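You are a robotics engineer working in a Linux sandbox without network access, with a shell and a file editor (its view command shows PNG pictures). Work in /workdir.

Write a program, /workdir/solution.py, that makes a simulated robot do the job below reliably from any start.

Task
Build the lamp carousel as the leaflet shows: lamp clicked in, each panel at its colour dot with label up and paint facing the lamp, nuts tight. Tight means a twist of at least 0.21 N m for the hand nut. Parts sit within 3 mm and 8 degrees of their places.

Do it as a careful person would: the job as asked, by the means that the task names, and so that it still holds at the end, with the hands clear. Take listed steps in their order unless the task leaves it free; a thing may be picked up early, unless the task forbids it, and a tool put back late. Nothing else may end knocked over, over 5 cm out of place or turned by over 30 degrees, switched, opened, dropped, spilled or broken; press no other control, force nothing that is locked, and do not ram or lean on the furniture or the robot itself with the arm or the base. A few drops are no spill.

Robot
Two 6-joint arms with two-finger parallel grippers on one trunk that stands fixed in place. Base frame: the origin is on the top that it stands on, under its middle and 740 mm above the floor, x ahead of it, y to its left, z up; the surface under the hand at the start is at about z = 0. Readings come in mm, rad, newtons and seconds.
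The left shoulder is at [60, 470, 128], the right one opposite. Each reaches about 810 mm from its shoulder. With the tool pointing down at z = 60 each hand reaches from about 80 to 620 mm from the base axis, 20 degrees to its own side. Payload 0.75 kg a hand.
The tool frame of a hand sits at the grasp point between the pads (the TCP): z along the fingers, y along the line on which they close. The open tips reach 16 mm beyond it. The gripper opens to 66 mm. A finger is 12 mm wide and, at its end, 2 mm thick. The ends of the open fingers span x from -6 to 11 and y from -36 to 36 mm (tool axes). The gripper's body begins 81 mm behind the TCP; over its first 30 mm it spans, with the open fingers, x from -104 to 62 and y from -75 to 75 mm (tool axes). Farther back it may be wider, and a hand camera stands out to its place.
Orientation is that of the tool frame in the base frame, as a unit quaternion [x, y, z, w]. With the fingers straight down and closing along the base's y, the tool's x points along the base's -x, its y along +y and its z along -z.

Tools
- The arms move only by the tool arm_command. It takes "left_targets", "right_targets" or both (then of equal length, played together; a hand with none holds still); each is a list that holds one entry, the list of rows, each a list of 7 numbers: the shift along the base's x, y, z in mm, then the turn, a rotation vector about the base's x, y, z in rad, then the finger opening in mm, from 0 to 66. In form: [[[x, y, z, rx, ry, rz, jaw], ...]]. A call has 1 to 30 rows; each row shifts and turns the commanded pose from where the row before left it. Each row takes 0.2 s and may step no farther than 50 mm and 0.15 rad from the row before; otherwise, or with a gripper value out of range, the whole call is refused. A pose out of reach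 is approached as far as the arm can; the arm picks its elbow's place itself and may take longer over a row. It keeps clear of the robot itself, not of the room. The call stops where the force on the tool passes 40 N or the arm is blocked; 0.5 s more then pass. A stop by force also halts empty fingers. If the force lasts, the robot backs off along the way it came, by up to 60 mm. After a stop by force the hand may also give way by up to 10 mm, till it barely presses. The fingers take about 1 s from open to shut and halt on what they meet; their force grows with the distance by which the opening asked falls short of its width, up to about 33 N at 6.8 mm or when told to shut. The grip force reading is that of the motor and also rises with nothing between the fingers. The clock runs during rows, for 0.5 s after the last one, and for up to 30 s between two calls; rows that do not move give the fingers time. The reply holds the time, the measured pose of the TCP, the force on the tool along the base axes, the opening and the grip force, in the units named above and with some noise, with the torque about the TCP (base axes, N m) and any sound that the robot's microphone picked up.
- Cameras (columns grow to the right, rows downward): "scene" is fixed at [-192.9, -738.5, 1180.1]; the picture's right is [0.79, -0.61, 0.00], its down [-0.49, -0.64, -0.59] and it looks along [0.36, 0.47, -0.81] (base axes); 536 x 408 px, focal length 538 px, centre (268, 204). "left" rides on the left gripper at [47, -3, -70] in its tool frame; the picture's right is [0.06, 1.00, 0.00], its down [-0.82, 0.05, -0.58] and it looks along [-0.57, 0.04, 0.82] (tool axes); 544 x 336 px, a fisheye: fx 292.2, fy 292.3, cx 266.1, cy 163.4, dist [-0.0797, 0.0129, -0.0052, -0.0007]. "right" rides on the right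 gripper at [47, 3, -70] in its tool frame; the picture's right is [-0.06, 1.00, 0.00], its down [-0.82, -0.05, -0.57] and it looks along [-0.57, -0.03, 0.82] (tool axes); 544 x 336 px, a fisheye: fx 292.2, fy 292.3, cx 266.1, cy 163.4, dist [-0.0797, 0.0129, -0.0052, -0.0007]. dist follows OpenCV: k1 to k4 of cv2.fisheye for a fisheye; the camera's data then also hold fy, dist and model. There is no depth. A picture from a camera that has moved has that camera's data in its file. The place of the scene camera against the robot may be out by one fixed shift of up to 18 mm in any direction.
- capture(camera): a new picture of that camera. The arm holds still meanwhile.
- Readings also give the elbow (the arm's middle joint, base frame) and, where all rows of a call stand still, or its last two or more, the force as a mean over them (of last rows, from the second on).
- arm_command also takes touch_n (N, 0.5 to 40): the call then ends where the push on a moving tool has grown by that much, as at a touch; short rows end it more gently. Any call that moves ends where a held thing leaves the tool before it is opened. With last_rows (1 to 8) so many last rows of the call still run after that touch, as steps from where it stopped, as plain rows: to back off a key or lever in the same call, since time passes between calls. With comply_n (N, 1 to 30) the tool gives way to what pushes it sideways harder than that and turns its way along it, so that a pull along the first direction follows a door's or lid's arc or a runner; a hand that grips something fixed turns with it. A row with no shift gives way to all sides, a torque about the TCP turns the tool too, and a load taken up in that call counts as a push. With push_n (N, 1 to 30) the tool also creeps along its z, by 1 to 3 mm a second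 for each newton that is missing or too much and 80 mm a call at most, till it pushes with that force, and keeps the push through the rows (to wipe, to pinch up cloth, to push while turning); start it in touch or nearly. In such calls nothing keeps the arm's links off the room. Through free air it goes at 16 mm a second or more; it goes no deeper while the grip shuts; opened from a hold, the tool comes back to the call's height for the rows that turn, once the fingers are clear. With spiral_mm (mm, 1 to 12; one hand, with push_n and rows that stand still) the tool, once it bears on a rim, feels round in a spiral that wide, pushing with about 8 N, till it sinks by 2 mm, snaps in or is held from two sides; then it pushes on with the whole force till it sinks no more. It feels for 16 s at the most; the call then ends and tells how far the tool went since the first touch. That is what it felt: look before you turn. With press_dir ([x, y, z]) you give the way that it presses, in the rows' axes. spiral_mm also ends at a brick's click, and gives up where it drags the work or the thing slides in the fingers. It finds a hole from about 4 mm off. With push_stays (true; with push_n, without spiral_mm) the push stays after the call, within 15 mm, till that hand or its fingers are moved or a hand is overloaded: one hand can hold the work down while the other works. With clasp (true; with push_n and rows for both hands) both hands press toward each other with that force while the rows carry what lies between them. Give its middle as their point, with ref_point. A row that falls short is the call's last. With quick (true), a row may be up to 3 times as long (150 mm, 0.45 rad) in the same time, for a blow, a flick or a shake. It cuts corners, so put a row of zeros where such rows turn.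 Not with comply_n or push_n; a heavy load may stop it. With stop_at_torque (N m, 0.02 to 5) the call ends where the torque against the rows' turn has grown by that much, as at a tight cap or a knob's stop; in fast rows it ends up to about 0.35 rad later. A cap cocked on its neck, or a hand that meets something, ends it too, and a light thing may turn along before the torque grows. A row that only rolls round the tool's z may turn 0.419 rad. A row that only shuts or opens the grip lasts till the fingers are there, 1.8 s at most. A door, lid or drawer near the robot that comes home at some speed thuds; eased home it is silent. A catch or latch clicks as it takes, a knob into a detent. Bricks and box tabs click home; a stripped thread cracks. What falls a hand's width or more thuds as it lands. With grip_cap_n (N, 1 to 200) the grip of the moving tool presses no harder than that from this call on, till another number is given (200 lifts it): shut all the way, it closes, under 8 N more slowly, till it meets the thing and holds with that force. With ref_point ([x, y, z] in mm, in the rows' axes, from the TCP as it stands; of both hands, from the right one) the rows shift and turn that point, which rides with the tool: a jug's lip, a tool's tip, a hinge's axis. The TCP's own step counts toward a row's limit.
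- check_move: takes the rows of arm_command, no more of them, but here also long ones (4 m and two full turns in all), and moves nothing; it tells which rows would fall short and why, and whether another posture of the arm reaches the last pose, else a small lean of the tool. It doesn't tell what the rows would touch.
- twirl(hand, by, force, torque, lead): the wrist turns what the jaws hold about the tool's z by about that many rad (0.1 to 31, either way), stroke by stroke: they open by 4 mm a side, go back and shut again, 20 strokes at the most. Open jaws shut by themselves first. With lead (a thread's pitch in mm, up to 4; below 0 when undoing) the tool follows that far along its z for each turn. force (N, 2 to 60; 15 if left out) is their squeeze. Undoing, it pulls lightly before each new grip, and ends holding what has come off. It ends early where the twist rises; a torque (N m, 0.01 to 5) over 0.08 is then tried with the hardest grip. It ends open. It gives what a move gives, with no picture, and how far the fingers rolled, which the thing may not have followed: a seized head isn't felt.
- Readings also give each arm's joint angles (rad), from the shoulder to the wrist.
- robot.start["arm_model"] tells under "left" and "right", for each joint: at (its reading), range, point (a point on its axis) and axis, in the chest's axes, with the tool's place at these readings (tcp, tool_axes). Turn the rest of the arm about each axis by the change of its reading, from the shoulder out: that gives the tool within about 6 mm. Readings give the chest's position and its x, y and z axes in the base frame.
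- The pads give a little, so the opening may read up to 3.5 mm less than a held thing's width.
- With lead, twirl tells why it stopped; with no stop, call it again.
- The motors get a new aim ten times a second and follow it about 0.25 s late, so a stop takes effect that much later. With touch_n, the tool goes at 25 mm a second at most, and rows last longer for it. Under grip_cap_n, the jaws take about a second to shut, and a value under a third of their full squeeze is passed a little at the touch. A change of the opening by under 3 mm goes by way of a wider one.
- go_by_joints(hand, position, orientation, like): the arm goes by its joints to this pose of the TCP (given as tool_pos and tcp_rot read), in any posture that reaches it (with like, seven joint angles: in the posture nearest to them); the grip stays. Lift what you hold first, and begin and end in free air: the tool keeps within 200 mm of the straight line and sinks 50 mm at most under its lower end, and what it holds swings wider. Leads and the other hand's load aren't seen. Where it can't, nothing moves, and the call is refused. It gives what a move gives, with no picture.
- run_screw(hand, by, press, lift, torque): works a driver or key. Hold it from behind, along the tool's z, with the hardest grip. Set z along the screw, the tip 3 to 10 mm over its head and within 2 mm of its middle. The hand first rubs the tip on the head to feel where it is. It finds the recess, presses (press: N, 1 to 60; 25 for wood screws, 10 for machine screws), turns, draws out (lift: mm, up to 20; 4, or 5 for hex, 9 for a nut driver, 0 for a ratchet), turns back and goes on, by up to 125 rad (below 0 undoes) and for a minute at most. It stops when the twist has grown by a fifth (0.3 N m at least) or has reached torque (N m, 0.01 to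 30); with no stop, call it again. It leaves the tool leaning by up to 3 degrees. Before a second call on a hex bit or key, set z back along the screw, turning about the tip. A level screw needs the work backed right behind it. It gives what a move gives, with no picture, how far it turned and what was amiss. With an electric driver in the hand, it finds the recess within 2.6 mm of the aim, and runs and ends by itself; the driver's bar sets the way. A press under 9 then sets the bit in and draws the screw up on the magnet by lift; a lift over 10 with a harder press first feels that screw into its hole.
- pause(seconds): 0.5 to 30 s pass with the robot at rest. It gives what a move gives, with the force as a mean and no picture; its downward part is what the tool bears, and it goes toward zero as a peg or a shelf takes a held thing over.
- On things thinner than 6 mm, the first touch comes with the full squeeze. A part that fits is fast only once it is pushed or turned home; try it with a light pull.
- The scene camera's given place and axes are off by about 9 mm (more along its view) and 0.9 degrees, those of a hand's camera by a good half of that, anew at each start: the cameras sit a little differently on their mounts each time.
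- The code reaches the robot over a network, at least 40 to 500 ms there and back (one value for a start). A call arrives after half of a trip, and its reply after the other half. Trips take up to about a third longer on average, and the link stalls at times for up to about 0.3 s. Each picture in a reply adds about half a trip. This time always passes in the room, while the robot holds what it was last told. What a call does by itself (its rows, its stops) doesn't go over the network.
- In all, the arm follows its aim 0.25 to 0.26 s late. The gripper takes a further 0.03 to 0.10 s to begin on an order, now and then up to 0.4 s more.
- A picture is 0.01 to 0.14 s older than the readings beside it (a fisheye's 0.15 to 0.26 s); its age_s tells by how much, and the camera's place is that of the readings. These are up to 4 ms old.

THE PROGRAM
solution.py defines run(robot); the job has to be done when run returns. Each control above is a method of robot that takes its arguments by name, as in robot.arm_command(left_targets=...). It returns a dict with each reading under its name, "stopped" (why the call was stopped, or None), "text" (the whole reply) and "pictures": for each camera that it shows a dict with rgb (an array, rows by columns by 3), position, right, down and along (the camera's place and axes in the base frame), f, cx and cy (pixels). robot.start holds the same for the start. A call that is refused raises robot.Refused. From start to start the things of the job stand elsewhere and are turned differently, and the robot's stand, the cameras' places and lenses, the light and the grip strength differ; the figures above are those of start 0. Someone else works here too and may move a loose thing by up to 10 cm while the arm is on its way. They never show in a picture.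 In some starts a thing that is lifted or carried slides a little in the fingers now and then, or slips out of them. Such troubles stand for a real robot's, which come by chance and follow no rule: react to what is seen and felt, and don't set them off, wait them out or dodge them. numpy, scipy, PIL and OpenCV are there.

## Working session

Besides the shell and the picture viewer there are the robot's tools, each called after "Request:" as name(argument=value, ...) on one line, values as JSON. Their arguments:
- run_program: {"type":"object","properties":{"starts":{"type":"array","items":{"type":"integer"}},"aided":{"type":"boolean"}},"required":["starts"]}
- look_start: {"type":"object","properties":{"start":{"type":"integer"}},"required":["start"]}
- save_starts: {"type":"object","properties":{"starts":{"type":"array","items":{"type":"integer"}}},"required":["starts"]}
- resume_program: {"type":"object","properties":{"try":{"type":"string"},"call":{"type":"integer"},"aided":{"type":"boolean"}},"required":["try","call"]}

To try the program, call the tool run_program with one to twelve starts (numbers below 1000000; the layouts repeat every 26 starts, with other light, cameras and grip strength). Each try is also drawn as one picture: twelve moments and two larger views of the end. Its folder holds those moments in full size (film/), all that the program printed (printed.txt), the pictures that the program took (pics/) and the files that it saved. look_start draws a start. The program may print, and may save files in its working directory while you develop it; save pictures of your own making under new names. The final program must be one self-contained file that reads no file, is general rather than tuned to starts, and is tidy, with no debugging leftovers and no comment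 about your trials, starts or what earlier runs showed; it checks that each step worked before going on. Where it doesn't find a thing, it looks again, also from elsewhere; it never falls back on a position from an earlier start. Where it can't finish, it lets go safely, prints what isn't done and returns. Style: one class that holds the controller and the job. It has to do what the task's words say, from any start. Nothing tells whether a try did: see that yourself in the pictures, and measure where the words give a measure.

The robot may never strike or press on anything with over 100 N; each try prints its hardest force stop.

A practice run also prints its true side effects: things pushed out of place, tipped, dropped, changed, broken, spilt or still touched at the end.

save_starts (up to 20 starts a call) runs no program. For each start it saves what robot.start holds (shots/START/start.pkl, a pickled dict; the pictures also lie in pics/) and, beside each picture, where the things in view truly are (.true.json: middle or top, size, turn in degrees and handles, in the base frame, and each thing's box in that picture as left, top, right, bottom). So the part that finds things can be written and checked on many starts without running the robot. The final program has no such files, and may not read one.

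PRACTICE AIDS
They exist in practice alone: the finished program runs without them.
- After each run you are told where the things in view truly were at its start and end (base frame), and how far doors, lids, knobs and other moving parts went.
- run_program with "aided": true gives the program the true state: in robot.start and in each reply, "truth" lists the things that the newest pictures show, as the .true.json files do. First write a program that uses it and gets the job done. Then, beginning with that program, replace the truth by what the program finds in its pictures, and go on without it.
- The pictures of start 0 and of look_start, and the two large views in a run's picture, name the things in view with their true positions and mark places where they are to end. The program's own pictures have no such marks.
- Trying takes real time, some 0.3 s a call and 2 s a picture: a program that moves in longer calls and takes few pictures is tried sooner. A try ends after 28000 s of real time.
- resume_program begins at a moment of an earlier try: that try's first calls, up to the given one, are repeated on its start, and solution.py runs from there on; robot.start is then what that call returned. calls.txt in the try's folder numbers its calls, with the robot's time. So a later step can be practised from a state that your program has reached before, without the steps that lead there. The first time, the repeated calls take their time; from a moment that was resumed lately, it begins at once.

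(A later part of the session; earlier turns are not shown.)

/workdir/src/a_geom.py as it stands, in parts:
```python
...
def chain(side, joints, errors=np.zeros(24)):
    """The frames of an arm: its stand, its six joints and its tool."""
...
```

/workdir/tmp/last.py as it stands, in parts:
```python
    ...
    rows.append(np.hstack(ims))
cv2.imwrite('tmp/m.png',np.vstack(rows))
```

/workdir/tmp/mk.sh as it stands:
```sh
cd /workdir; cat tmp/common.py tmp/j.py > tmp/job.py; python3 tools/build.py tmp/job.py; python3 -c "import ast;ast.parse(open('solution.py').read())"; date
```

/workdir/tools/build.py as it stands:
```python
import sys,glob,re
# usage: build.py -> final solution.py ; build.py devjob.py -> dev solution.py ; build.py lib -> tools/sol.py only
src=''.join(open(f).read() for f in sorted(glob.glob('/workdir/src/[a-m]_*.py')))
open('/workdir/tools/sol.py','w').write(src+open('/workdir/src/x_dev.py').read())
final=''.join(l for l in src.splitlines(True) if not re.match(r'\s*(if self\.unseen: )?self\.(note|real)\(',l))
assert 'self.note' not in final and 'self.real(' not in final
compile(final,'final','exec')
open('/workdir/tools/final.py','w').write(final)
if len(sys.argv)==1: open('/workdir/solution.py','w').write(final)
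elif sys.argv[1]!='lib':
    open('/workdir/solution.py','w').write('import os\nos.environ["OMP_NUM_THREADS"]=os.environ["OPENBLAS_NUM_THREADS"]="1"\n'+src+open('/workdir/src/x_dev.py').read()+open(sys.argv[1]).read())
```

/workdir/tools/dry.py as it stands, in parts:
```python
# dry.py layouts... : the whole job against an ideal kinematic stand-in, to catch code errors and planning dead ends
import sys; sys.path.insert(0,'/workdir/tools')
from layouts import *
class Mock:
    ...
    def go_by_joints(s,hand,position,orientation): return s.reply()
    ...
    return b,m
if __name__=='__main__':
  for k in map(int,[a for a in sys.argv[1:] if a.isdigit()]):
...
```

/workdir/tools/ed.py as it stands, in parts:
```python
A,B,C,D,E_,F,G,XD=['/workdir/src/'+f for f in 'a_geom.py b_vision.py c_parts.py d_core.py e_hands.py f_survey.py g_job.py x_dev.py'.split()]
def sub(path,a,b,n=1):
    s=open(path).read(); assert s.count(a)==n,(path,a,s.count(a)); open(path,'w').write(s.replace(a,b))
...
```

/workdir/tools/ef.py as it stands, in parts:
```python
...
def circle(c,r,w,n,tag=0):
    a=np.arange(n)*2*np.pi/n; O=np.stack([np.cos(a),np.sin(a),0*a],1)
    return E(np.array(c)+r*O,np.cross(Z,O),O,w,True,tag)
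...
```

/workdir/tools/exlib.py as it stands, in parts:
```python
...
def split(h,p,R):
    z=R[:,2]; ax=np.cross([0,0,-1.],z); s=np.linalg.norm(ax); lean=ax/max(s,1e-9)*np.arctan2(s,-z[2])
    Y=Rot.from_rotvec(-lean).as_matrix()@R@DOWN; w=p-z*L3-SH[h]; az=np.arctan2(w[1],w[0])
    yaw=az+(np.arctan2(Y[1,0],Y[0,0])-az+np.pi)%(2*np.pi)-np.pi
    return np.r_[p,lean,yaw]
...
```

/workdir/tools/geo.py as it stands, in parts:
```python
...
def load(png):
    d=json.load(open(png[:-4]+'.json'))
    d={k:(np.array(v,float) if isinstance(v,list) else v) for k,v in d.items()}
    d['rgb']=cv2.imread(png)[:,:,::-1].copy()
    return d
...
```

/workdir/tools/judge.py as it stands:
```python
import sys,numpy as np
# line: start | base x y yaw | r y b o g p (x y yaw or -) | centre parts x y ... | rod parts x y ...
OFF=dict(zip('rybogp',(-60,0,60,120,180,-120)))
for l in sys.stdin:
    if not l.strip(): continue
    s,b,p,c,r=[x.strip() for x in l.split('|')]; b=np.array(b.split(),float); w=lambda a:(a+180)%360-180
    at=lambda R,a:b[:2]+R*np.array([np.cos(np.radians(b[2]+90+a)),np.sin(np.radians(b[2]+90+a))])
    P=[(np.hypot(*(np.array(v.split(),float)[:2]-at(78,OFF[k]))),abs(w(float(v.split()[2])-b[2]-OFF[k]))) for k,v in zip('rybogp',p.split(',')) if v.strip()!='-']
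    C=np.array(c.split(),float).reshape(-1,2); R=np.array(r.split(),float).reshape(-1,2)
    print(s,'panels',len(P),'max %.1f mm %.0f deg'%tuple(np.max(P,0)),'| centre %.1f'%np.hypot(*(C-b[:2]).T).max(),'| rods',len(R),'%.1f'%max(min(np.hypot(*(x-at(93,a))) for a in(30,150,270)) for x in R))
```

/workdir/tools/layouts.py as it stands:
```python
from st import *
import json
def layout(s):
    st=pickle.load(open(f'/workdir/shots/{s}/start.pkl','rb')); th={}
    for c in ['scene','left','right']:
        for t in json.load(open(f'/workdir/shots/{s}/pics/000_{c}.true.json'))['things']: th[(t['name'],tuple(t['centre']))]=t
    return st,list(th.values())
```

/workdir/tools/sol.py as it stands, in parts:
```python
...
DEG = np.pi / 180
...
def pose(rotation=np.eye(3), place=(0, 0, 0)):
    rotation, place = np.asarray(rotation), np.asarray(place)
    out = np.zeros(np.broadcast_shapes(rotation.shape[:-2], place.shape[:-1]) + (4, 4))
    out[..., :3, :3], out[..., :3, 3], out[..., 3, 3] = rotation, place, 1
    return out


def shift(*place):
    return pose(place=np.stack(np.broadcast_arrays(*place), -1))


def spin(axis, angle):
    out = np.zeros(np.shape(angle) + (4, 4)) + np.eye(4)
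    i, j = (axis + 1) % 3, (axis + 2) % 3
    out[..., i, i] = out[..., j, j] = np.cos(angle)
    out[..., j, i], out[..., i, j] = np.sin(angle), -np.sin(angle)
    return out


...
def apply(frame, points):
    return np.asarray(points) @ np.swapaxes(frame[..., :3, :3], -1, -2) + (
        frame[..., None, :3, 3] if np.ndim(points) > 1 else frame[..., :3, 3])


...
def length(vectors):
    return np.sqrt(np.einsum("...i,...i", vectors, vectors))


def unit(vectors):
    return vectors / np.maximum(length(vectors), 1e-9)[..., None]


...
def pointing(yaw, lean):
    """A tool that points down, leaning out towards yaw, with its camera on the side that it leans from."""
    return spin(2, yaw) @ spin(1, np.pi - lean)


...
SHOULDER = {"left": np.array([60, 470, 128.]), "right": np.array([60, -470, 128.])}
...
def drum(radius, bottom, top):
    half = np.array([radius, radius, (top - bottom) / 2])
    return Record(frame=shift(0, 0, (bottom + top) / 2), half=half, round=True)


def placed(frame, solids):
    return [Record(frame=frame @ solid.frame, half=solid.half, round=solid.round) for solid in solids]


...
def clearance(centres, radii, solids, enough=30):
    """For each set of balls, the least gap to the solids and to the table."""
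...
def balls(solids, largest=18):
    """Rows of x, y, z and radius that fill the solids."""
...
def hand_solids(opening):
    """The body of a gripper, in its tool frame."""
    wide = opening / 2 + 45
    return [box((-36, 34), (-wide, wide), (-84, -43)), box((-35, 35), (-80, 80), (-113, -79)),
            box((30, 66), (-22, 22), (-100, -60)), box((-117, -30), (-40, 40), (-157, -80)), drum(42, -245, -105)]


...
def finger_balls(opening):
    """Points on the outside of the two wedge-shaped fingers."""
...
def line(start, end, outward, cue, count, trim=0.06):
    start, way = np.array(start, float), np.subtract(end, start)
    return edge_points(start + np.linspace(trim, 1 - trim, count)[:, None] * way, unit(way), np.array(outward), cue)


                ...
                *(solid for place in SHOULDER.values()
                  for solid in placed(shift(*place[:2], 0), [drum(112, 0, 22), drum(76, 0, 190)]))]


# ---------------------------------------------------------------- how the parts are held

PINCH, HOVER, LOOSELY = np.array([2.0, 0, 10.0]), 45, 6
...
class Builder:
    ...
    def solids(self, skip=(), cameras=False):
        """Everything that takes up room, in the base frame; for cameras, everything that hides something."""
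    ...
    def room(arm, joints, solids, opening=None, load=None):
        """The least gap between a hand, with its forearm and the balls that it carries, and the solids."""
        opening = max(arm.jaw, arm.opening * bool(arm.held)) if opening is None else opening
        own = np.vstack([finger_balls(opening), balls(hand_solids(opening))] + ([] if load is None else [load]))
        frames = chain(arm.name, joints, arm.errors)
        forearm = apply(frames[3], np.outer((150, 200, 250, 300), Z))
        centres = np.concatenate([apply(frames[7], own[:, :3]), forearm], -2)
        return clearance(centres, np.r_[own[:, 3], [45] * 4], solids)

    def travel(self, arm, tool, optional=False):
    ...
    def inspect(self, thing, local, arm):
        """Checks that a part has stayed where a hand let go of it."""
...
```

```bash
cd /workdir && cat > tmp/p1.py <<'EOF'
import sys; sys.path.insert(0,'/workdir/tools')
from dry import *
import pickle,re,collections
D=pickle.load(open('runs/037_start285/probe.pkl','rb'))
T=np.array([d[0] for d in D]); bad=np.array(["no clear posture" in d[2]['text'] for d in D]); J=np.array([d[1] for d in D])
if __name__=='__main__':
    ims=[]
    for z in (10,-20,-50,-80,-120,-200):
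        Q=apply(T,np.array([0,0,z])); r=length(Q[:,:2]-(60,-470))
        im=np.full((560,520,3),255,np.uint8)
        for g in range(0,400,50):
            cv2.line(im,(int(g*1.6),0),(int(g*1.6),560),(200,200,200)); cv2.line(im,(0,560-int(g*1.6)),(520,560-int(g*1.6)),(200,200,200))
        for a,b,c in zip(r,Q[:,2],bad): cv2.circle(im,(int(a*1.6),560-int(b*1.6)),2,(0,0,255) if c else (0,160,0),-1)
        cv2.putText(im,str(z),(5,20),0,0.7,0,2); ims.append(im)
    cv2.imwrite('tmp/m.png',np.vstack([np.hstack(ims[:3]),np.hstack(ims[3:])]))
    # my present model
    cl=np.array([clearance(apply(t,(o:=np.vstack([finger_balls(j),balls(hand_solids(j))]))[:,:3]),o[:,3],placed(shift(60,-470,0),[drum(112,0,22),drum(76,0,190)])) for t,j in zip(shift(0,0,0)@T,J)])
    import inspect; print(inspect.getsource(clearance))
    for lo in range(-40,40,5): 
        m=(cl>=lo)&(cl<lo+5); print(lo,m.sum(),bad[m].sum())
EOF
python3 tmp/p1.py
```

```text
def clearance(centres, radii, solids, enough=30):
    """For each set of balls, the least gap to the solids and to the table."""
    points = centres.reshape(-1, 3)
    reach = np.broadcast_to(radii, centres.shape[:-1]).ravel()
    gaps = np.minimum(points[:, 2] - reach, enough)
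    low, high = (points - (reach + enough)[:, None]).T.copy(), (points + (reach + enough)[:, None]).T.copy()
    for solid in solids:
        middle, size = solid.frame[:3, 3], abs(solid.frame[:3, :3]) @ solid.half
        near = np.flatnonzero(low[2] < middle[2] + size[2])
        for k in (1, 0):
            near = near[(low[k, near] < middle[k] + size[k]) & (high[k, near] > middle[k] - size[k])]
        gaps[near] = np.minimum(gaps[near], distance_to(solid, points[near]) - reach[near])
    return gaps.reshape(centres.shape[:-1]).min(-1)

-40 17 16
-35 10 8
-30 25 23
-25 28 20
-20 28 22
-15 47 40
-10 35 24
-5 44 31
0 73 48
5 20 6
10 24 9
15 30 8
20 18 4
25 6 1
30 66 1
35 0 0
```

View /workdir/tmp/m.png

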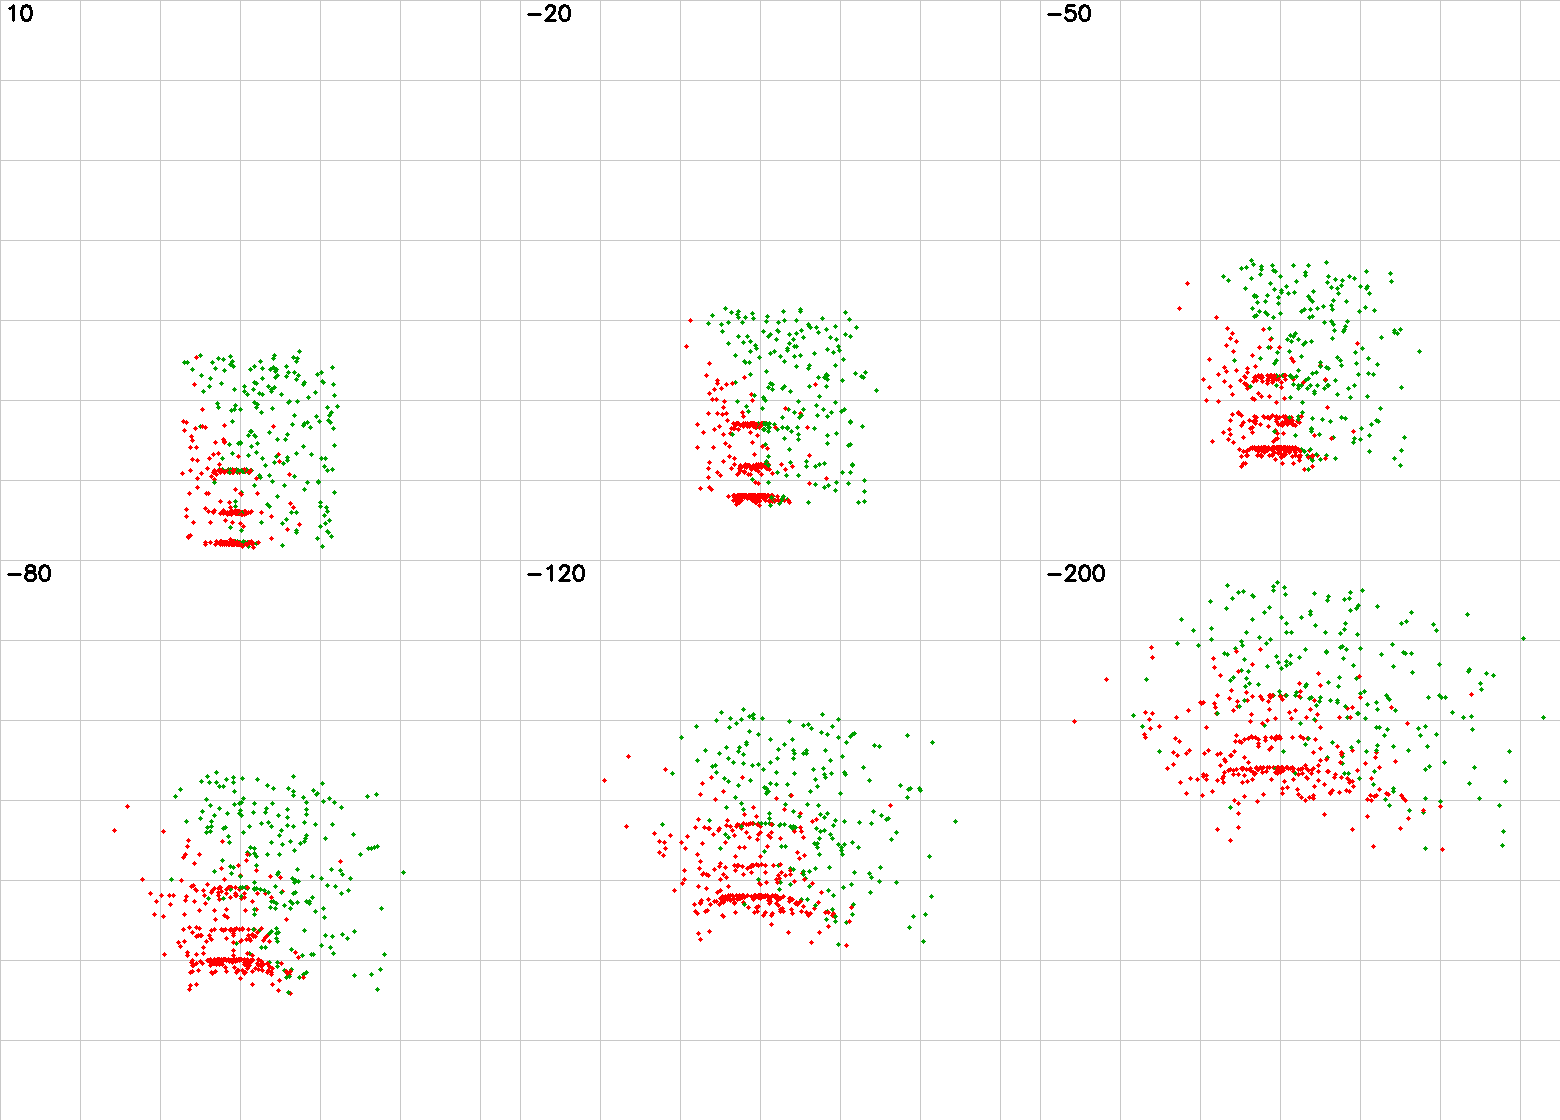

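```bash
cd /workdir && cat > tmp/j.py <<'EOF'
def run(robot):
    up = shift(-60, -300, 200) @ pointing(2.3, 0)
    def rows(a, b):
        return [*(b - a)[:3, 3].tolist(), *Rotation.from_matrix(b[:3, :3] @ a[:3, :3].T).as_rotvec().tolist()]
    r = robot.go_by_joints(hand='right', position=up[:3, 3].tolist(), orientation=Rotation.from_matrix(up[:3, :3]).as_quat().tolist())
    out = []; t0 = time.time()
    for p in ((-36, -403, 13), (-41, -398, 16)):
      for yaw in (-20, -50, -80, -110):
        for lean in (10, 25, 40, 55, 70):
            for roll in (0, 45, 90, 135, 180, -135, -90, -45):
                tool = pose(place=p) @ pointing(yaw * DEG, lean * DEG) @ spin(2, roll * DEG) @ pose(place=-PINCH)
                r = robot.check_move(right_targets=[[rows(up, tool) + [32.0]]])
                out.append((tool, 32.0, {k: v for k, v in r.items() if k != 'pictures'}, (p, yaw, lean, roll)))
    pickle.dump(out, open('probe.pkl', 'wb'))
    print(len(out), time.time() - t0, [o[3] for o in out if 'no clear posture' not in o[2]['text']])
EOF
bash tmp/mk.sh
```

```text
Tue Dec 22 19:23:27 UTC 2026
```

Request:
resume_program(try="035_start285", call=851)

```text
start 285: the program ran to its end; ended at 1739 s after 321 calls; force stops 0; side effects: none; picture: runs/038_start285/film.png
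truly, at the start (base frame, mm): carousel base middle [308.0, 32.0, 77.0], turned 90.0 degrees; red exposure panel middle [229.0, 298.0, 68.0], turned -73.0 degrees; yellow exposure panel middle [138.0, 336.0, 68.0], turned -73.0 degrees; blue exposure panel middle [174.0, 217.0, 68.0], turned -73.0 degrees; orange exposure panel middle [247.0, 239.0, 68.0], turned -73.0 degrees; green exposure panel middle [160.0, 278.0, 68.0], turned -73.0 degrees; purple exposure panel middle [211.0, 358.0, 68.0], turned -73.0 degrees; narrow filter tube middle [83.0, 60.0, 57.0], turned 116.0 degrees; wide filter tube middle [171.0, -191.0, 57.0], turned -90.0 degrees; filter lid middle [384.0, -132.0, 9.0], turned -130.0 degrees; spacer tube middle [268.0, -186.0, 67.0], turned -84.0 degrees; spacer tube middle [274.0, -238.0, 67.0], turned -84.0 degrees; spacer tube middle [280.0, -290.0, 67.0], turned -84.0 degrees; top ring middle [428.0, 341.0, 17.0], turned -95.0 degrees; xenon lamp middle [263.0, -134.0, 69.0], turned -84.0 degrees; hand nut middle [163.0, -43.0, 8.0], turned 157.0 degrees
truly, at the end (base frame, mm): carousel base middle [307.0, 31.0, 77.0], turned 89.0 degrees; red exposure panel middle [270.0, 99.0, 76.0], turned 29.0 degrees; yellow exposure panel middle [229.0, 32.0, 76.0], turned 89.0 degrees; blue exposure panel middle [267.0, -36.0, 76.0], turned 149.0 degrees; orange exposure panel middle [345.0, -38.0, 76.0], turned -152.0 degrees; wide filter tube middle [307.0, 31.0, 73.0], turned -107.0 degrees; filter lid middle [307.0, 31.0, 132.0], turned -71.0 degrees; spacer tube middle [310.0, 123.0, 77.0], turned -108.0 degrees; spacer tube middle [226.0, -13.0, 77.0], turned -1.0 degrees; spacer tube middle [387.0, -17.0, 77.0], turned -74.0 degrees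; top ring middle [308.0, 31.0, 141.0], turned -152.0 degrees; hand nut middle [163.0, -43.0, 8.0], turned 157.0 degrees; hand nut middle [387.0, -18.0, 152.0], turned 157.0 degrees; hand nut middle [-36.0, -403.0, 8.0], turned -129.0 degrees; panel holder middle [192.0, 295.0, 12.0], turned -73.0 degrees; ring rest middle [428.0, 341.0, 7.0], turned -50.0 degrees
320 51.86617946624756 [((-36, -403, 13), -110, 70, 135), ((-41, -398, 16), -50, 70, 45), ((-41, -398, 16), -80, 55, -45), ((-41, -398, 16), -80, 70, 0), ((-41, -398, 16), -80, 70, 135), ((-41, -398, 16), -80, 70, 180), ((-41, -398, 16), -80, 70, -45), ((-41, -398, 16), -110, 70, 135), ((-41, -398, 16), -110, 70, -45)]
```

```bash
cd /workdir && cp bak/final_034.py solution.py
```

```text
(no output)
```

```bash
cd /workdir && cat > tmp/p2.py <<'EOF'
import sys; sys.path.insert(0,'/workdir/tools')
from dry import *
import pickle
from scipy.optimize import minimize
D=[d for r in ('037','038') for d in pickle.load(open(f'runs/{r}_start285/probe.pkl','rb'))]
D=[d for d in D if 'every row' in d[2]['text'] or ("no clear posture" in d[2]['text'] and "body" in d[2]['text'])]
T=np.array([d[0] for d in D]); bad=np.array(["no clear posture" in d[2]['text'] for d in D]); sg=np.where(bad,-1,1)
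T[:,:2,3]-=(60,-470)
print(len(D),bad.sum())
def gap(p,T=T):
    R,H=p[:2]; S=p[2:].reshape(-1,4); S=np.vstack([S,S*(1,-1,1,1)])
    Q=apply(T,S[:,:3]); a=length(Q[...,:2])-R; b=Q[...,2]-H
    return (np.hypot(a.clip(0),b.clip(0))+np.minimum(np.maximum(a,b),0)-S[:,3]).min(-1)
rng=np.random.default_rng(0)
for k in (1,2,3,4):
    res=[]
    for t in range(5):
        p=np.r_[rng.uniform(40,100),rng.uniform(30,100),np.c_[rng.uniform(-70,40,k),rng.uniform(0,50,k),rng.uniform(-120,0,k),rng.uniform(40,80,k)].ravel()]
        for w in (8,3,1.2):
            p=minimize(lambda p:np.logaddexp(0,-sg*gap(p)/w).sum(),p,method='L-BFGS-B',options=dict(maxiter=60)).x
        res.append(((sg*gap(p)<0).sum(),p))
    res.sort(key=lambda r:r[0])
    for e,p in res[:2]: print(k,e,p[:2].round(),p[2:].reshape(-1,4).round().tolist(),'worst',np.sort(sg*gap(p))[:6].round(),flush=True)
EOF
timeout 200 python3 tmp/p2.py
```

```text
772 593
1 50 [-13.  30.] [[1.0, -8.0, -30.0, 174.0]] worst [-46. -29. -24. -23. -22. -22.]
1 50 [-13.  30.] [[1.0, 8.0, -30.0, 174.0]] worst [-46. -29. -24. -23. -22. -22.]
2 42 [39. 41.] [[-114.0, 54.0, -65.0, 73.0], [3.0, 13.0, -23.0, 114.0]] worst [-47. -30. -25. -21. -20. -15.]
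2 43 [38. 41.] [[3.0, 13.0, -23.0, 115.0], [-114.0, 57.0, -60.0, 69.0]] worst [-47. -30. -25. -21. -20. -15.]
3 38 [146. 105.] [[-96.0, -56.0, -7.0, -46.0], [-1.0, 10.0, -7.0, -4.0], [10.0, 26.0, -43.0, 2.0]] worst [-33. -19. -14. -13. -12. -11.]
3 43 [17. 43.] [[-12.0, 37.0, -106.0, 79.0], [23.0, 63.0, -45.0, 104.0], [-1.0, -0.0, -26.0, 143.0]] worst [-42. -33. -22. -20. -19. -16.]
4 36 [62. 54.] [[-4.0, -1.0, 1.0, 76.0], [4.0, 18.0, -35.0, 92.0], [-109.0, 29.0, -80.0, 75.0], [-50.0, 48.0, -90.0, 47.0]] worst [-41. -28. -22. -18. -17. -14.]
4 43 [39. 41.] [[-115.0, 55.0, -64.0, 73.0], [2.0, 6.0, -68.0, 52.0], [-40.0, 43.0, -61.0, 51.0], [3.0, 13.0, -23.0, 115.0]] worst [-47. -30. -25. -21. -20. -15.]
```

```bash
cd /workdir && python3 tools/judge.py <<'EOF'
276|322 -14 -81|370 -75 -141,399 -2 -81,350 59 -21,273 47 38,244 -25 99,293 -86 159|322 -14 322 -14 321 -14|336 -106 235 20 395 43 394 44 235 20 336 -106
277|303 -12 -91|341 -81 -151,381 -13 -91,343 55 -31,265 56 29,225 -10 89,263 -79 149|303 -13 303 -13 303 -12|302 -104 385 33 224 37 385 33 224 36 302 -105
279|265 -20 -93|301 -89 -153,343 -23 -92,307 46 -32,230 50 28,188 -17 87,223 -85 147|265 -20 266 -20 265 -20|188 31 349 23 261 -112 261 -113 348 23 187 31
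280|321 -25 -86|364 -90 -146,399 -18 -86,354 46 -26,277 40 34,243 -30 95,287 -94 154|321 -24 321 -24 321 -25|398 27 328 -117 237 16 328 -117 398 28 237 16
281|282 0 -93|318 -70 -153,360 -4 -93,324 66 -33,247 69 27,205 5 87,240 -65 147|283 0 282 0 282 0|366 42 277 -93 205 51 365 42 277 -93 204 51
282|259 -19 92|218 46 32,181 -22 92,223 -89 152,300 -86 -149,337 -17 -88,296 50 -28|259 -20 259 -20 260 -19|341 -62 256 74 181 -68 342 -63 256 74 181 -69
283|248 -21 -84|295 -84 -143,325 -12 -84,279 50 -24,202 41 36,171 -29 96,216 -93 156|248 -21 249 -21 248 -21|324 34 163 16 259 -113 259 -114 323 34 163 16
284|293 -119 -103|316 -194 -163,369 -138 -103,346 -62 -43,271 -45 16,217 -102 77,240 -176 137|293 -119 293 -119 293 -119|226 -55 272 -209 383 -92 225 -56 272 -210 382 -92
286|193 -5 -92|231 -73 -152,271 -7 -92,233 63 -31,156 64 29,115 -3 88,152 -71 148|193 -4 194 -4 193 -4|114 45 191 -97 275 40 190 -98 275 40 114 44
287|291 -15 -93|327 -83 -153,369 -17 -93,332 52 -32,255 55 27,213 -11 87,248 -80 147|291 -14 291 -14 291 -14|287 -107 213 36 374 29 373 28 212 35 287 -107
288|245 -33 -89|285 -100 -149,-,283 35 -29,205 33 31,167 -34 91,207 -102 151|245 -34 245 -33 246 -33|326 15 247 -126 164 13 246 -126 164 12 325 14
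EOF
cat tmp/last.py
```

```text
276 panels 6 max 1.5 mm 1 deg | centre 1.0 | rods 6 1.7
277 panels 6 max 0.8 mm 0 deg | centre 1.0 | rods 6 1.3
279 panels 6 max 1.4 mm 1 deg | centre 1.0 | rods 6 1.4
280 panels 6 max 1.6 mm 1 deg | centre 1.0 | rods 6 1.0
281 panels 6 max 1.3 mm 0 deg | centre 1.0 | rods 6 1.2
282 panels 6 max 1.3 mm 1 deg | centre 1.0 | rods 6 1.1
283 panels 6 max 1.2 mm 1 deg | centre 1.0 | rods 6 1.4
284 panels 6 max 1.5 mm 1 deg | centre 0.0 | rods 6 1.2
286 panels 6 max 2.3 mm 1 deg | centre 1.4 | rods 6 1.6
287 panels 6 max 2.2 mm 1 deg | centre 1.0 | rods 6 1.8
288 panels 5 max 0.9 mm 0 deg | centre 1.0 | rods 6 1.3
import sys,glob,cv2,numpy as np
rows=[]
for r in sys.argv[1:]:
    fs=sorted(glob.glob(f'runs/{r}/pics/*.png'),key=lambda f:int(f.split('/')[-1].split('_')[0]))
    fs=[f for f in fs if 'scene' not in f][-6:]
    ims=[]
    for f in fs:
        im=cv2.rotate(cv2.imread(f),cv2.ROTATE_180)[:,110:440].copy(); cv2.putText(im,r[-3:]+' '+f.split('/')[-1],(4,14),0,0.45,(0,255,255),1); ims.append(im)
    rows.append(np.hstack(ims))
cv2.imwrite('tmp/m.png',np.vstack(rows))
```

```bash
cd /workdir && cat > tmp/p3.py <<'EOF'
import sys; sys.path.insert(0,'/workdir/tools')
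from dry import *
import pickle
from scipy.optimize import minimize
D=[d for r in ('037','038') for d in pickle.load(open(f'runs/{r}_start285/probe.pkl','rb'))]
D=[d for d in D if 'every row' in d[2]['text'] or ("no clear posture" in d[2]['text'] and "body" in d[2]['text'])]
T=np.array([d[0] for d in D]); bad=np.array(["no clear posture" in d[2]['text'] for d in D]); sg=np.where(bad,-1,1)
T[:,:2,3]-=(60,-470); N=np.arange(len(T))
def gap(p,nb,grad=False):
    P=p.reshape(-1,4); B=P[:nb]*(1,0,1,1); S=np.vstack([P[nb:],P[nb:]*(1,-1,1,1)]); k=len(P)-nb
    V=apply(T,S[:,:3])[:,:,None]-B[:,:3]; G=(length(V)-S[:,3,None]-B[:,3]).reshape(len(T),-1); i=G.argmin(1); g=G[N,i]
    if not grad: return g
    s,b=i//nb,i%nb; u=unit(V[N,s,b]); J=np.zeros((len(T),len(P),4))
    J[N,b,:3]=-u*(1,0,1); J[N,b,3]=-1; ul=np.einsum('nij,ni->nj',T[:,:3,:3],u); ul[:,1]*=np.where(s>=k,-1,1)
    J[N,nb+s%k,:3]=ul; J[N,nb+s%k,3]=-1
    return g,J.reshape(len(T),-1)
rng=np.random.default_rng(0)
for nb,k in ((1,2),(2,2),(2,3),(3,3),(3,5)):
    res=[]
    for t in range(14):
        p=np.r_[np.c_[rng.uniform(-120,30,nb),np.zeros(nb),rng.uniform(10,60,nb),rng.uniform(60,110,nb)].ravel(),np.c_[rng.uniform(-90,40,k),rng.uniform(0,50,k),rng.uniform(-120,10,k),rng.uniform(30,60,k)].ravel()]
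        for w in (8,3,1.2):
            def f(p):
                g,J=gap(p,nb,True); x=-sg*g/w
                return np.logaddexp(0,x).sum(),(-sg/w/(1+np.exp(-x.clip(-50,50))))@J
            p=minimize(f,p,jac=True,method='L-BFGS-B',options=dict(maxiter=120)).x
        res.append(((sg*gap(p,nb)<0).sum(),p))
    res.sort(key=lambda r:r[0])
    for e,p in res[:2]: print(nb,k,e,p.reshape(-1,4).round().astype(int).tolist(),'worst',np.sort(sg*gap(p,nb))[:6].round(),flush=True)
EOF
timeout 250 python3 tmp/p3.py
```

```text
1 2 38 [[-15, 0, 47, 104], [-3, 36, -76, 49], [2, -5, -23, 40]] worst [-40. -18. -15. -15. -14. -14.]
1 2 38 [[-15, 0, 47, 91], [-3, 36, -76, 63], [2, 5, -23, 54]] worst [-40. -18. -15. -15. -14. -14.]
2 2 10 [[-3, 0, 47, 95], [-153, 0, 53, 53], [0, 17, -11, 40], [-1, 24, -62, 57]] worst [-13.  -9.  -5.  -3.  -2.  -1.]
2 2 11 [[-151, 0, 54, 64], [-3, 0, 47, 106], [-1, 25, -62, 46], [0, 17, -10, 29]] worst [-13.  -9.  -5.  -3.  -2.  -1.]
2 3 11 [[2, 0, 46, 91], [-139, 0, 58, 45], [-1, 14, -1, 42], [-49, 58, -47, 8], [3, 29, -48, 53]] worst [-8. -4. -4. -3. -2. -2.]
2 3 12 [[1, 0, 47, 96], [-137, 0, 57, 51], [-2, 14, -2, 36], [2, 29, -50, 49], [-37, 44, -57, 21]] worst [-9. -4. -3. -3. -2. -2.]
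3 3 8 [[18, 0, 28, 90], [-138, 0, 59, 45], [-3, 0, 49, 89], [-67, 57, -58, 1], [-1, 15, -2, 41], [2, 26, -45, 53]] worst [-8. -4. -4. -3. -3. -2.]
3 3 9 [[-158, 0, 51, 72], [32, 0, 55, 91], [-11, 0, 47, 107], [-7, 31, -77, 42], [-24, 18, -108, 47], [3, 15, -20, 30]] worst [-14.  -8.  -4.  -2.  -2.  -1.]
3 5 7 [[-141, 0, 58, 43], [-5, 0, 49, 85], [21, 0, 24, 88], [0, 15, 0, 42], [-74, 40, -98, 33], [-42, 63, -34, 3], [-42, 2, -75, 27], [1, 24, -46, 58]] worst [-9. -4. -4. -4. -3. -3.]
3 5 9 [[-164, 0, 54, 57], [-40, 0, 44, 81], [6, 0, 36, 100], [-11, 20, -46, 40], [-79, 14, -84, 12], [10, 28, -49, 41], [1, 30, -6, 26], [-88, 41, -89, 19]] worst [-10.  -9.  -6.  -5.  -4.  -4.]
```

```bash
cd /workdir && python3 tmp/last.py 035_start288 035_start286 035_start287
```

```text
(no output)
```

View /workdir/tmp/m.png

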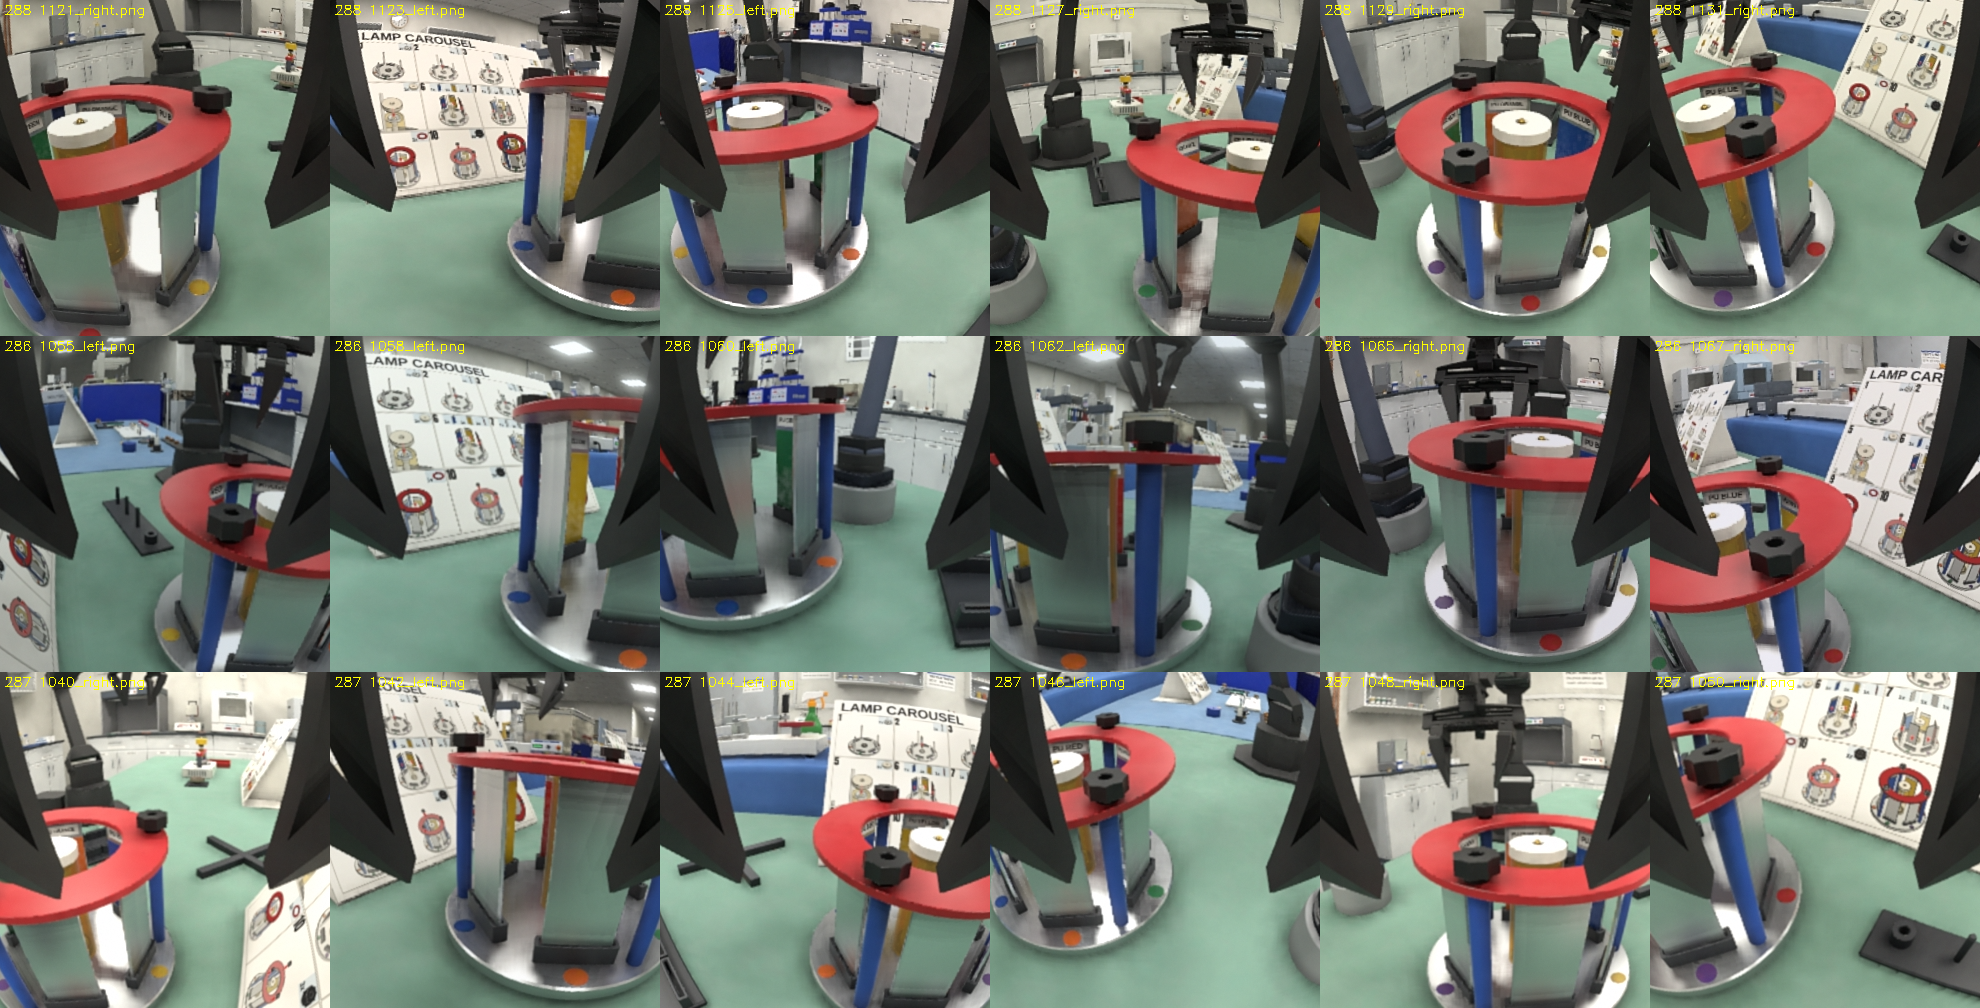

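```bash
cd /workdir && cat > tmp/p4.py <<'EOF'
import sys; sys.path.insert(0,'/workdir/tools')
from dry import *
import pickle,glob
H=np.array([(0,17,-11,40),(0,-17,-11,40),(0,24,-62,57),(0,-24,-62,57.)]); F=np.array([(x,y,z,r) for y in(470,-470) for x,z,r in((57,47,95),(-93,53,53.))])
def gap(T): return (length(apply(T,H[:,:3])[...,None,:]-F[:,:3])-H[:,3:]-F[:,3]).min((-1,-2))
out=[]
for f in sorted(glob.glob('runs/03[123]_*/fr.pkl')):
    fr=pickle.load(open(f,'rb'))
    g=[(gap(chain(x[1],x[3])[-1]).min(),gap(chain(x[1],x[3][-1])[-1]),gap(chain(x[1],x[4])[-1]),x[0]) for x in fr]
    out.append((np.round(min(g),1).tolist(),f.split('/')[1],int(f.split('/')[1][9:])%26))
for o in sorted(out)[:14]: print(o)
EOF
python3 tmp/p4.py; cat tmp/t.py; grep -n "self.room(\|\.room(" src/*.py | cut -c1-170; sed -n 284,300p src/a_geom.py; cat tools/ed.py
```

```text
([-1.3, -1.3, -2.6, 819.0], '032_start251', 17)
([5.4, 5.4, 4.5, 819.0], '033_start260', 0)
([5.7, 5.7, 5.2, 812.0], '033_start256', 22)
([5.8, 5.8, 4.9, 836.0], '031_start234', 0)
([5.8, 5.8, 5.4, 812.0], '031_start230', 22)
([12.0, 12.0, 12.0, 938.0], '032_start242', 8)
([13.2, 13.2, 12.3, 847.0], '033_start262', 2)
([13.6, 13.6, 12.7, 111.0], '033_start278', 18)
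([14.2, 14.2, 12.9, 683.0], '031_start236', 2)
([18.5, 18.5, 18.1, 812.0], '032_start250', 16)
([18.6, 18.6, 17.7, 110.0], '032_start253', 19)
([19.7, 19.7, 18.9, 105.0], '032_start252', 18)
([25.8, 25.8, 23.5, 827.0], '032_start248', 14)
([26.1, 26.1, 24.9, 154.0], '031_start237', 3)
import sys; sys.path.insert(0,'/workdir/tools')
from dry import *
Dev.quiet=True
class D2(Dry):
    def lean_of(s,p):
        s.k=getattr(s,'k',0)+1
        slot=s.frame(s.base)@p.seat.local; solids=s.solids((p,s.left,s.right),cameras=True); edges = apply(slot, lattice([0], (-25, 25), (60, 90, 118)))
        def liking(eye):
            way = unit(apply(inverse(slot), eye) - 80 * Z)
            return 0.15 * (way[0] > 0) - 2 * abs(abs(way[0]) - 0.3) - abs(way[2] - 0.55) - hidden(eye, edges, solids).mean()
        if s.k%2:
            arm=s.look_at(apply(slot,55*Z),170,280,liking).arm; eye=s.frame(arm.camera)[:3,3]; w=unit(apply(inverse(slot), eye) - 80 * Z)
            s.story.append(f'<{arm.name[0]} {w[0]:.2f} {w[2]:.2f} h{hidden(eye, edges, solids).mean():.1f}>')
        a=s.k%2*s.rng.choice([-0.05,0.05]); s.assume(p,s.base,p.seat.local@spin(1,a),(.4,.6,.3,.003,.003,.008)); return a
    def note(s,*a):
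        if a[0]=='STRAIGHTEN': s.story.append(f'S{a[2][0]}{a[5]}({a[3]:.2f})'); s.k+=(a[3]<=0)
        Dry.note(s,*a)
for k in map(int,sys.argv[1:]):
    t0=time.process_time(); b,m=setup(k); b.__class__=D2
    for arm in b.arms.values(): b.park(arm)
    b.work(); print(k,f'cpu{time.process_time()-t0:.0f} calls {b.robot.n} t{m.t:.0f}',' '.join(b.story),'BAD',len(m.bad),m.bad[:2],flush=True)
    nut=b.move and [t for t in b.named('nut')]
    pickle.dump(b.state(),open('/workdir/tmp/dead.pkl','wb'))
src/d_core.py:263:        if not arm.in_step and self.room(arm, arm.joints, self.solids((arm, arm.held))) > 15:
src/d_core.py:371:        if min(reach, self.room(arm, goal, self.solids((arm, *self.things)), load=load)) < -3:
src/d_core.py:374:        end_tools, end_room = chain(arm.name, ends, arm.errors)[-1], self.room(arm, ends, solids, load=load)
src/d_core.py:384:                clear = (self.room(arm, joints, solids, load=load) > need) & (steepness(tools) > -0.1)
src/e_hands.py:16:                room[good] = np.minimum(room[good], self.room(arm, postures[good], solids, opening))
src/e_hands.py:91:                found = np.vstack([found, tools[good][self.room(arm, joints[good], solids, 66) > 24]])
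src/e_hands.py:405:        room = self.room(arm, postures, self.solids((arm, arm.held, *self.family(self.base))))
src/g_job.py:82:        if self.room(arm, arm.joints, self.solids_round(arm.held)) < 15:


def hand_gaps(tools, opening, solids, fingers=True):
    """The least gap between a hand at each of these poses and the solids, with no table."""
    own, aloft = np.vstack([balls(hand_solids(opening))] + [finger_balls(opening)] * fingers), shift(0, 0, 1000)
    return clearance(apply(aloft @ tools, own[:, :3]), own[:, 3], placed(aloft, solids))
A,B,C,D,E_,F,G,XD=['/workdir/src/'+f for f in 'a_geom.py b_vision.py c_parts.py d_core.py e_hands.py f_survey.py g_job.py x_dev.py'.split()]
def sub(path,a,b,n=1):
    s=open(path).read(); assert s.count(a)==n,(path,a,s.count(a)); open(path,'w').write(s.replace(a,b))
def between(path,a,b,new):
    s=open(path).read(); assert s.count(a)==1,(path,a,s.count(a)); i=s.index(a); j=s.index(b,i) if b else len(s); open(path,'w').write(s[:i]+new+s[j:])
GF='/workdir/src/g_fallen.py'
```

```bash
cd /workdir && cp -r src bak/src_18_before_guard && (timeout 250 python3 tmp/t.py 0 22 > tmp/before_a.txt & timeout 250 python3 tmp/t.py 17 25 > tmp/before_b.txt; wait) && cat > tmp/e.py <<'EOF'
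from ed import *
sub(C,'''[drum(112, 0, 22), drum(76, 0, 190)]))]
''','''[drum(112, 0, 22), drum(76, 0, 190)]))]
# The robot halts a hand where these balls on it would meet those round the foot of an arm.
HAND_GUARD = np.array([(0, side * y, z, size) for side in (-1, 1) for y, z, size in ((17, -11, 40), (24, -62, 57))])
FOOT_GUARD = np.array([(x - back, y, 50, size) for x, y, _ in SHOULDER.values() for back, size in ((3, 93), (153, 51))])
''')
sub(D,'''        """The least gap between a hand, with its forearm and the balls that it carries, and the solids."""''','''        """The least gap from a hand, with its forearm and the balls that it carries, to the solids and the guards."""''')
sub(D,'''        return clearance(centres, np.r_[own[:, 3], [45] * 4], solids)
''','''        guards = apply(chain(arm.name, joints)[7], HAND_GUARD[:, :3])[..., None, :]
        gaps = length(guards - FOOT_GUARD[:, :3]) - HAND_GUARD[:, 3:] - FOOT_GUARD[:, 3]
        return np.minimum(clearance(centres, np.r_[own[:, 3], [45] * 4], solids), gaps.min((-1, -2)))
''')
EOF
PYTHONPATH=tools:$PYTHONPATH python3 tmp/e.py && python3 tools/build.py lib && (timeout 250 python3 tmp/t.py 0 22 > tmp/after_a.txt & timeout 250 python3 tmp/t.py 17 25 > tmp/after_b.txt; wait); cat tmp/before_a.txt tmp/before_b.txt tmp/after_a.txt tmp/after_b.txt | sed -E 's/<[^>]*> ?//g; s/S[lr][^ ]* ?//g' | cut -c1-700; sed -n 12,70p tools/dry.py
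```

```text
The carousel is built.
0 cpu57 calls 1142 t2028 lam:R0(1.00) nar:R8(.98) wid:R8(.98) lid:R0(.40) blu:L0(.98) yel:L0(.96) red:L0(.45) red:R8(.75) ora:L0(.90) gre:L0(.83) pur:L10(.74) spa:R32(.32) spa:R16(.52) spa:R16(.55) rin:L0(.60) nut:R8(.07) nut:R0(.25) nut:R0(.37) BAD 0 []
The carousel is built.
22 cpu51 calls 1168 t2051 lam:R0(1.00) nar:R8(.98) wid:R10(.72) lid:R0(.40) blu:L20(.62) yel:L0(.78) red:L0(.92) ora:L16(.55) ora:R8(.96) gre:L16(.90) pur:L0(.99) spa:R40(.23) spa:R16(.54) spa:R16(.57) rin:L0(.60) nut:R0(.17) nut:L4(.31) nut:R0(.51) nut:R0(.46) BAD 0 []
The carousel is built.
17 cpu57 calls 1165 t2091 lam:R8(.98) nar:R16(.92) wid:R16(.92) lid:R8(.36) blu:L0(.99) yel:L16(.82) red:L20(.39) red:R0(.92) ora:L0(.92) gre:L20(.58) pur:L20(.66) spa:R40(.21) spa:R24(.47) spa:R16(.53) rin:L0(.61) nut:R16(.07) nut:L4(.12) nut:R4(.18) nut:R0(.51) BAD 0 []
The carousel is built.
25 cpu48 calls 1161 t2021 lam:R16(.92) nar:L16(.92) wid:R24(.83) lid:R16(.31) blu:L10(.72) yel:L20(.63) red:L0(.92) ora:L8(.43) ora:R24(.72) gre:L8(.96) pur:L0(.98) spa:L40(.22) spa:R24(.37) spa:R16(.51) rin:L0(.61) nut:R8(.03) nut:R0(.51) nut:L12(.12) nut:L0(.51) BAD 0 []
The carousel is built.
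0 cpu57 calls 1142 t2028 lam:R0(1.00) nar:R8(.98) wid:R8(.98) lid:R0(.40) blu:L0(.98) yel:L0(.96) red:L0(.45) red:R8(.75) ora:L0(.90) gre:L0(.83) pur:L10(.74) spa:R32(.32) spa:R16(.52) spa:R16(.55) rin:L0(.60) nut:R8(.07) nut:R0(.25) nut:R0(.37) BAD 0 []
The carousel is built.
22 cpu55 calls 1168 t2051 lam:R0(1.00) nar:R8(.98) wid:R10(.72) lid:R0(.40) blu:L20(.62) yel:L0(.78) red:L0(.92) ora:L16(.55) ora:R8(.96) gre:L16(.90) pur:L0(.99) spa:R40(.23) spa:R16(.54) spa:R16(.57) rin:L0(.60) nut:R0(.17) nut:L4(.31) nut:R0(.51) nut:R0(.46) BAD 0 []
The carousel is built.
17 cpu55 calls 1165 t2091 lam:R8(.98) nar:R16(.92) wid:R16(.92) lid:R8(.36) blu:L0(.99) yel:L16(.82) red:L20(.39) red:R0(.92) ora:L0(.92) gre:L20(.58) pur:L20(.66) spa:R40(.21) spa:R24(.47) spa:R16(.53) rin:L0(.61) nut:R16(.07) nut:L4(.12) nut:R4(.18) nut:R0(.51) BAD 0 []
The carousel is built.
25 cpu52 calls 1161 t2021 lam:R16(.92) nar:L16(.92) wid:R24(.83) lid:R16(.31) blu:L10(.72) yel:L20(.63) red:L0(.92) ora:L8(.43) ora:R24(.72) gre:L8(.96) pur:L0(.98) spa:L40(.22) spa:R24(.37) spa:R16(.51) rin:L0(.61) nut:R8(.03) nut:R0(.51) nut:L12(.12) nut:L0(.51) BAD 0 []
        return r
    def arm_command(s,**kw):
        for k in SHOULDER:
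            rows=kw.get(k+'_targets',[[]])[0]; assert len(rows)<=30
            for row in rows:
                assert length(np.array(row[:3]))<=50 and length(np.array(row[3:6]))<=0.15,row
                s.cmd[k]=pose(Rotation.from_rotvec(row[3:6]).as_matrix()@s.cmd[k][:3,:3],s.cmd[k][:3,3]+row[:3]); a,m=solve_joints(k,s.cmd[k]); s.t+=0.2
                if m<0.8 or (a<JOINT_LOW-0.02).any() or (a>JOINT_HIGH+0.02).any(): s.bad.append((k,a.round(2).tolist(),round(m,1)))
                sag,fr=trailing(k,a)
                if not s.frozen: s.q[k]=np.clip(s.q[k],a-sag-fr,a-sag+fr)
                s.w[k]=row[6] if row[6]>0 else s.width
        s.t+=0.7; return s.reply()
    def go_by_joints(s,hand,position,orientation): return s.reply()
    def capture(s,camera): s.t+=0.4; return {}
class Dry(Dev):
    def snap(s,arm): s.robot.capture(camera=arm.name); return Record(arm=arm)
    def see(s,shot,thing,*a,**k):
        s.correct(thing,shot.arm.camera,np.zeros(6),np.diag(np.repeat([0.6,0.006],3)**-2.)); return True
    def shut_on(s,arm,thing,force): s.robot.r.width=arm.hold.width-0.5; Dev.shut_on(s,arm,thing,force)
    def slide(s,arm,way,*a,**k):
        s.robot.r.frozen=sys._getframe(1).f_code.co_name=='holds_fast'; Dev.slide(s,arm,way,*a,**k); s.robot.r.frozen=False
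    def turn_nut(s,arm,nut,angle): s.robot.r.twist=0.06+np.clip(0.6*(nut.turned+angle-38),0,0.28); return Dev.turn_nut(s,arm,nut,angle)
    def survey(s): pass
    def real(s,t): pass
    def match(s,*a): return None
    def note(s,*a):
        if a[0]=='===': s.story.append(f'{a[1][:3]}:{a[2][0].upper()}{a[6]}({a[4]:.2f})'.replace('(0.','(.'))
        if a[0]=='MISHAP': s.story.append(f'!!{a[1]}'); raise LookupError(traceback.format_exc() if s.loud else 'mishap')
        if a[0]=='travel' and a[-1]: s.story.append('~')
        if s.loud: Dev.note(s,*a)
    def watch(s,*a):
        r=Dev.watch(s,*a)
        if not r: s.story.append('(no watch)')
        return r
def setup(k,loud=False):
    st,tr=layout(k); m=Mock(st); m.bad=[]; b=Dry(m); b.story=[]; b.loud=loud; b.from_truth(tr)
    for arm in b.arms.values():
        s=develop(st['pictures'][arm.name],MAT); s.arm=arm; arm.window=Record(lens=s.lens,free=s.free&~b.finger_mask(s,66))
    b.stand=b.add('ring stand',shift(0,0,-14)@b.ring.local@spin(2,45*DEG),np.zeros(6))
    pts=np.vstack([balls(placed(b.frame(t),SOLIDS[t.kind])) for t in b.things])
    for x in range(380,600,10):
        fr=shift(x,b.base.local[1,3]-75,0)
        if min((distance_to(so,pts[:,:3])-pts[:,3]).min() for so in placed(fr,SOLIDS['leaflet']))>25 and x>b.base.local[0,3]+143: break
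    b.add('leaflet',fr,np.zeros(6))
    while len(b.named('nut'))<3:
        p=b.rng.uniform((50,-350,0),(300,-150,0))
        if clearance((p+13*Z)[None,None],0,b.solids(),60)[0]>12.9 and min(distance_to(so,(p+13*Z)[None])[0] for so in b.solids())>45: b.add('nut',pose(place=p),(2,2,.02,1e-4,1e-4,.1)).seat=seat_on(None,pose(place=p),0)
    return b,m
if __name__=='__main__':
  for k in map(int,[a for a in sys.argv[1:] if a.isdigit()]):
    t0=time.process_time(); b,m=setup(k,'v' in sys.argv); Dev.quiet=not b.loud
    for arm in b.arms.values(): b.park(arm)
    b.work(); print(k,f'cpu{time.process_time()-t0:.0f} calls {b.robot.n} t{m.t:.0f}',' '.join(b.story),'BAD',len(m.bad),m.bad[:2],flush=True)
```

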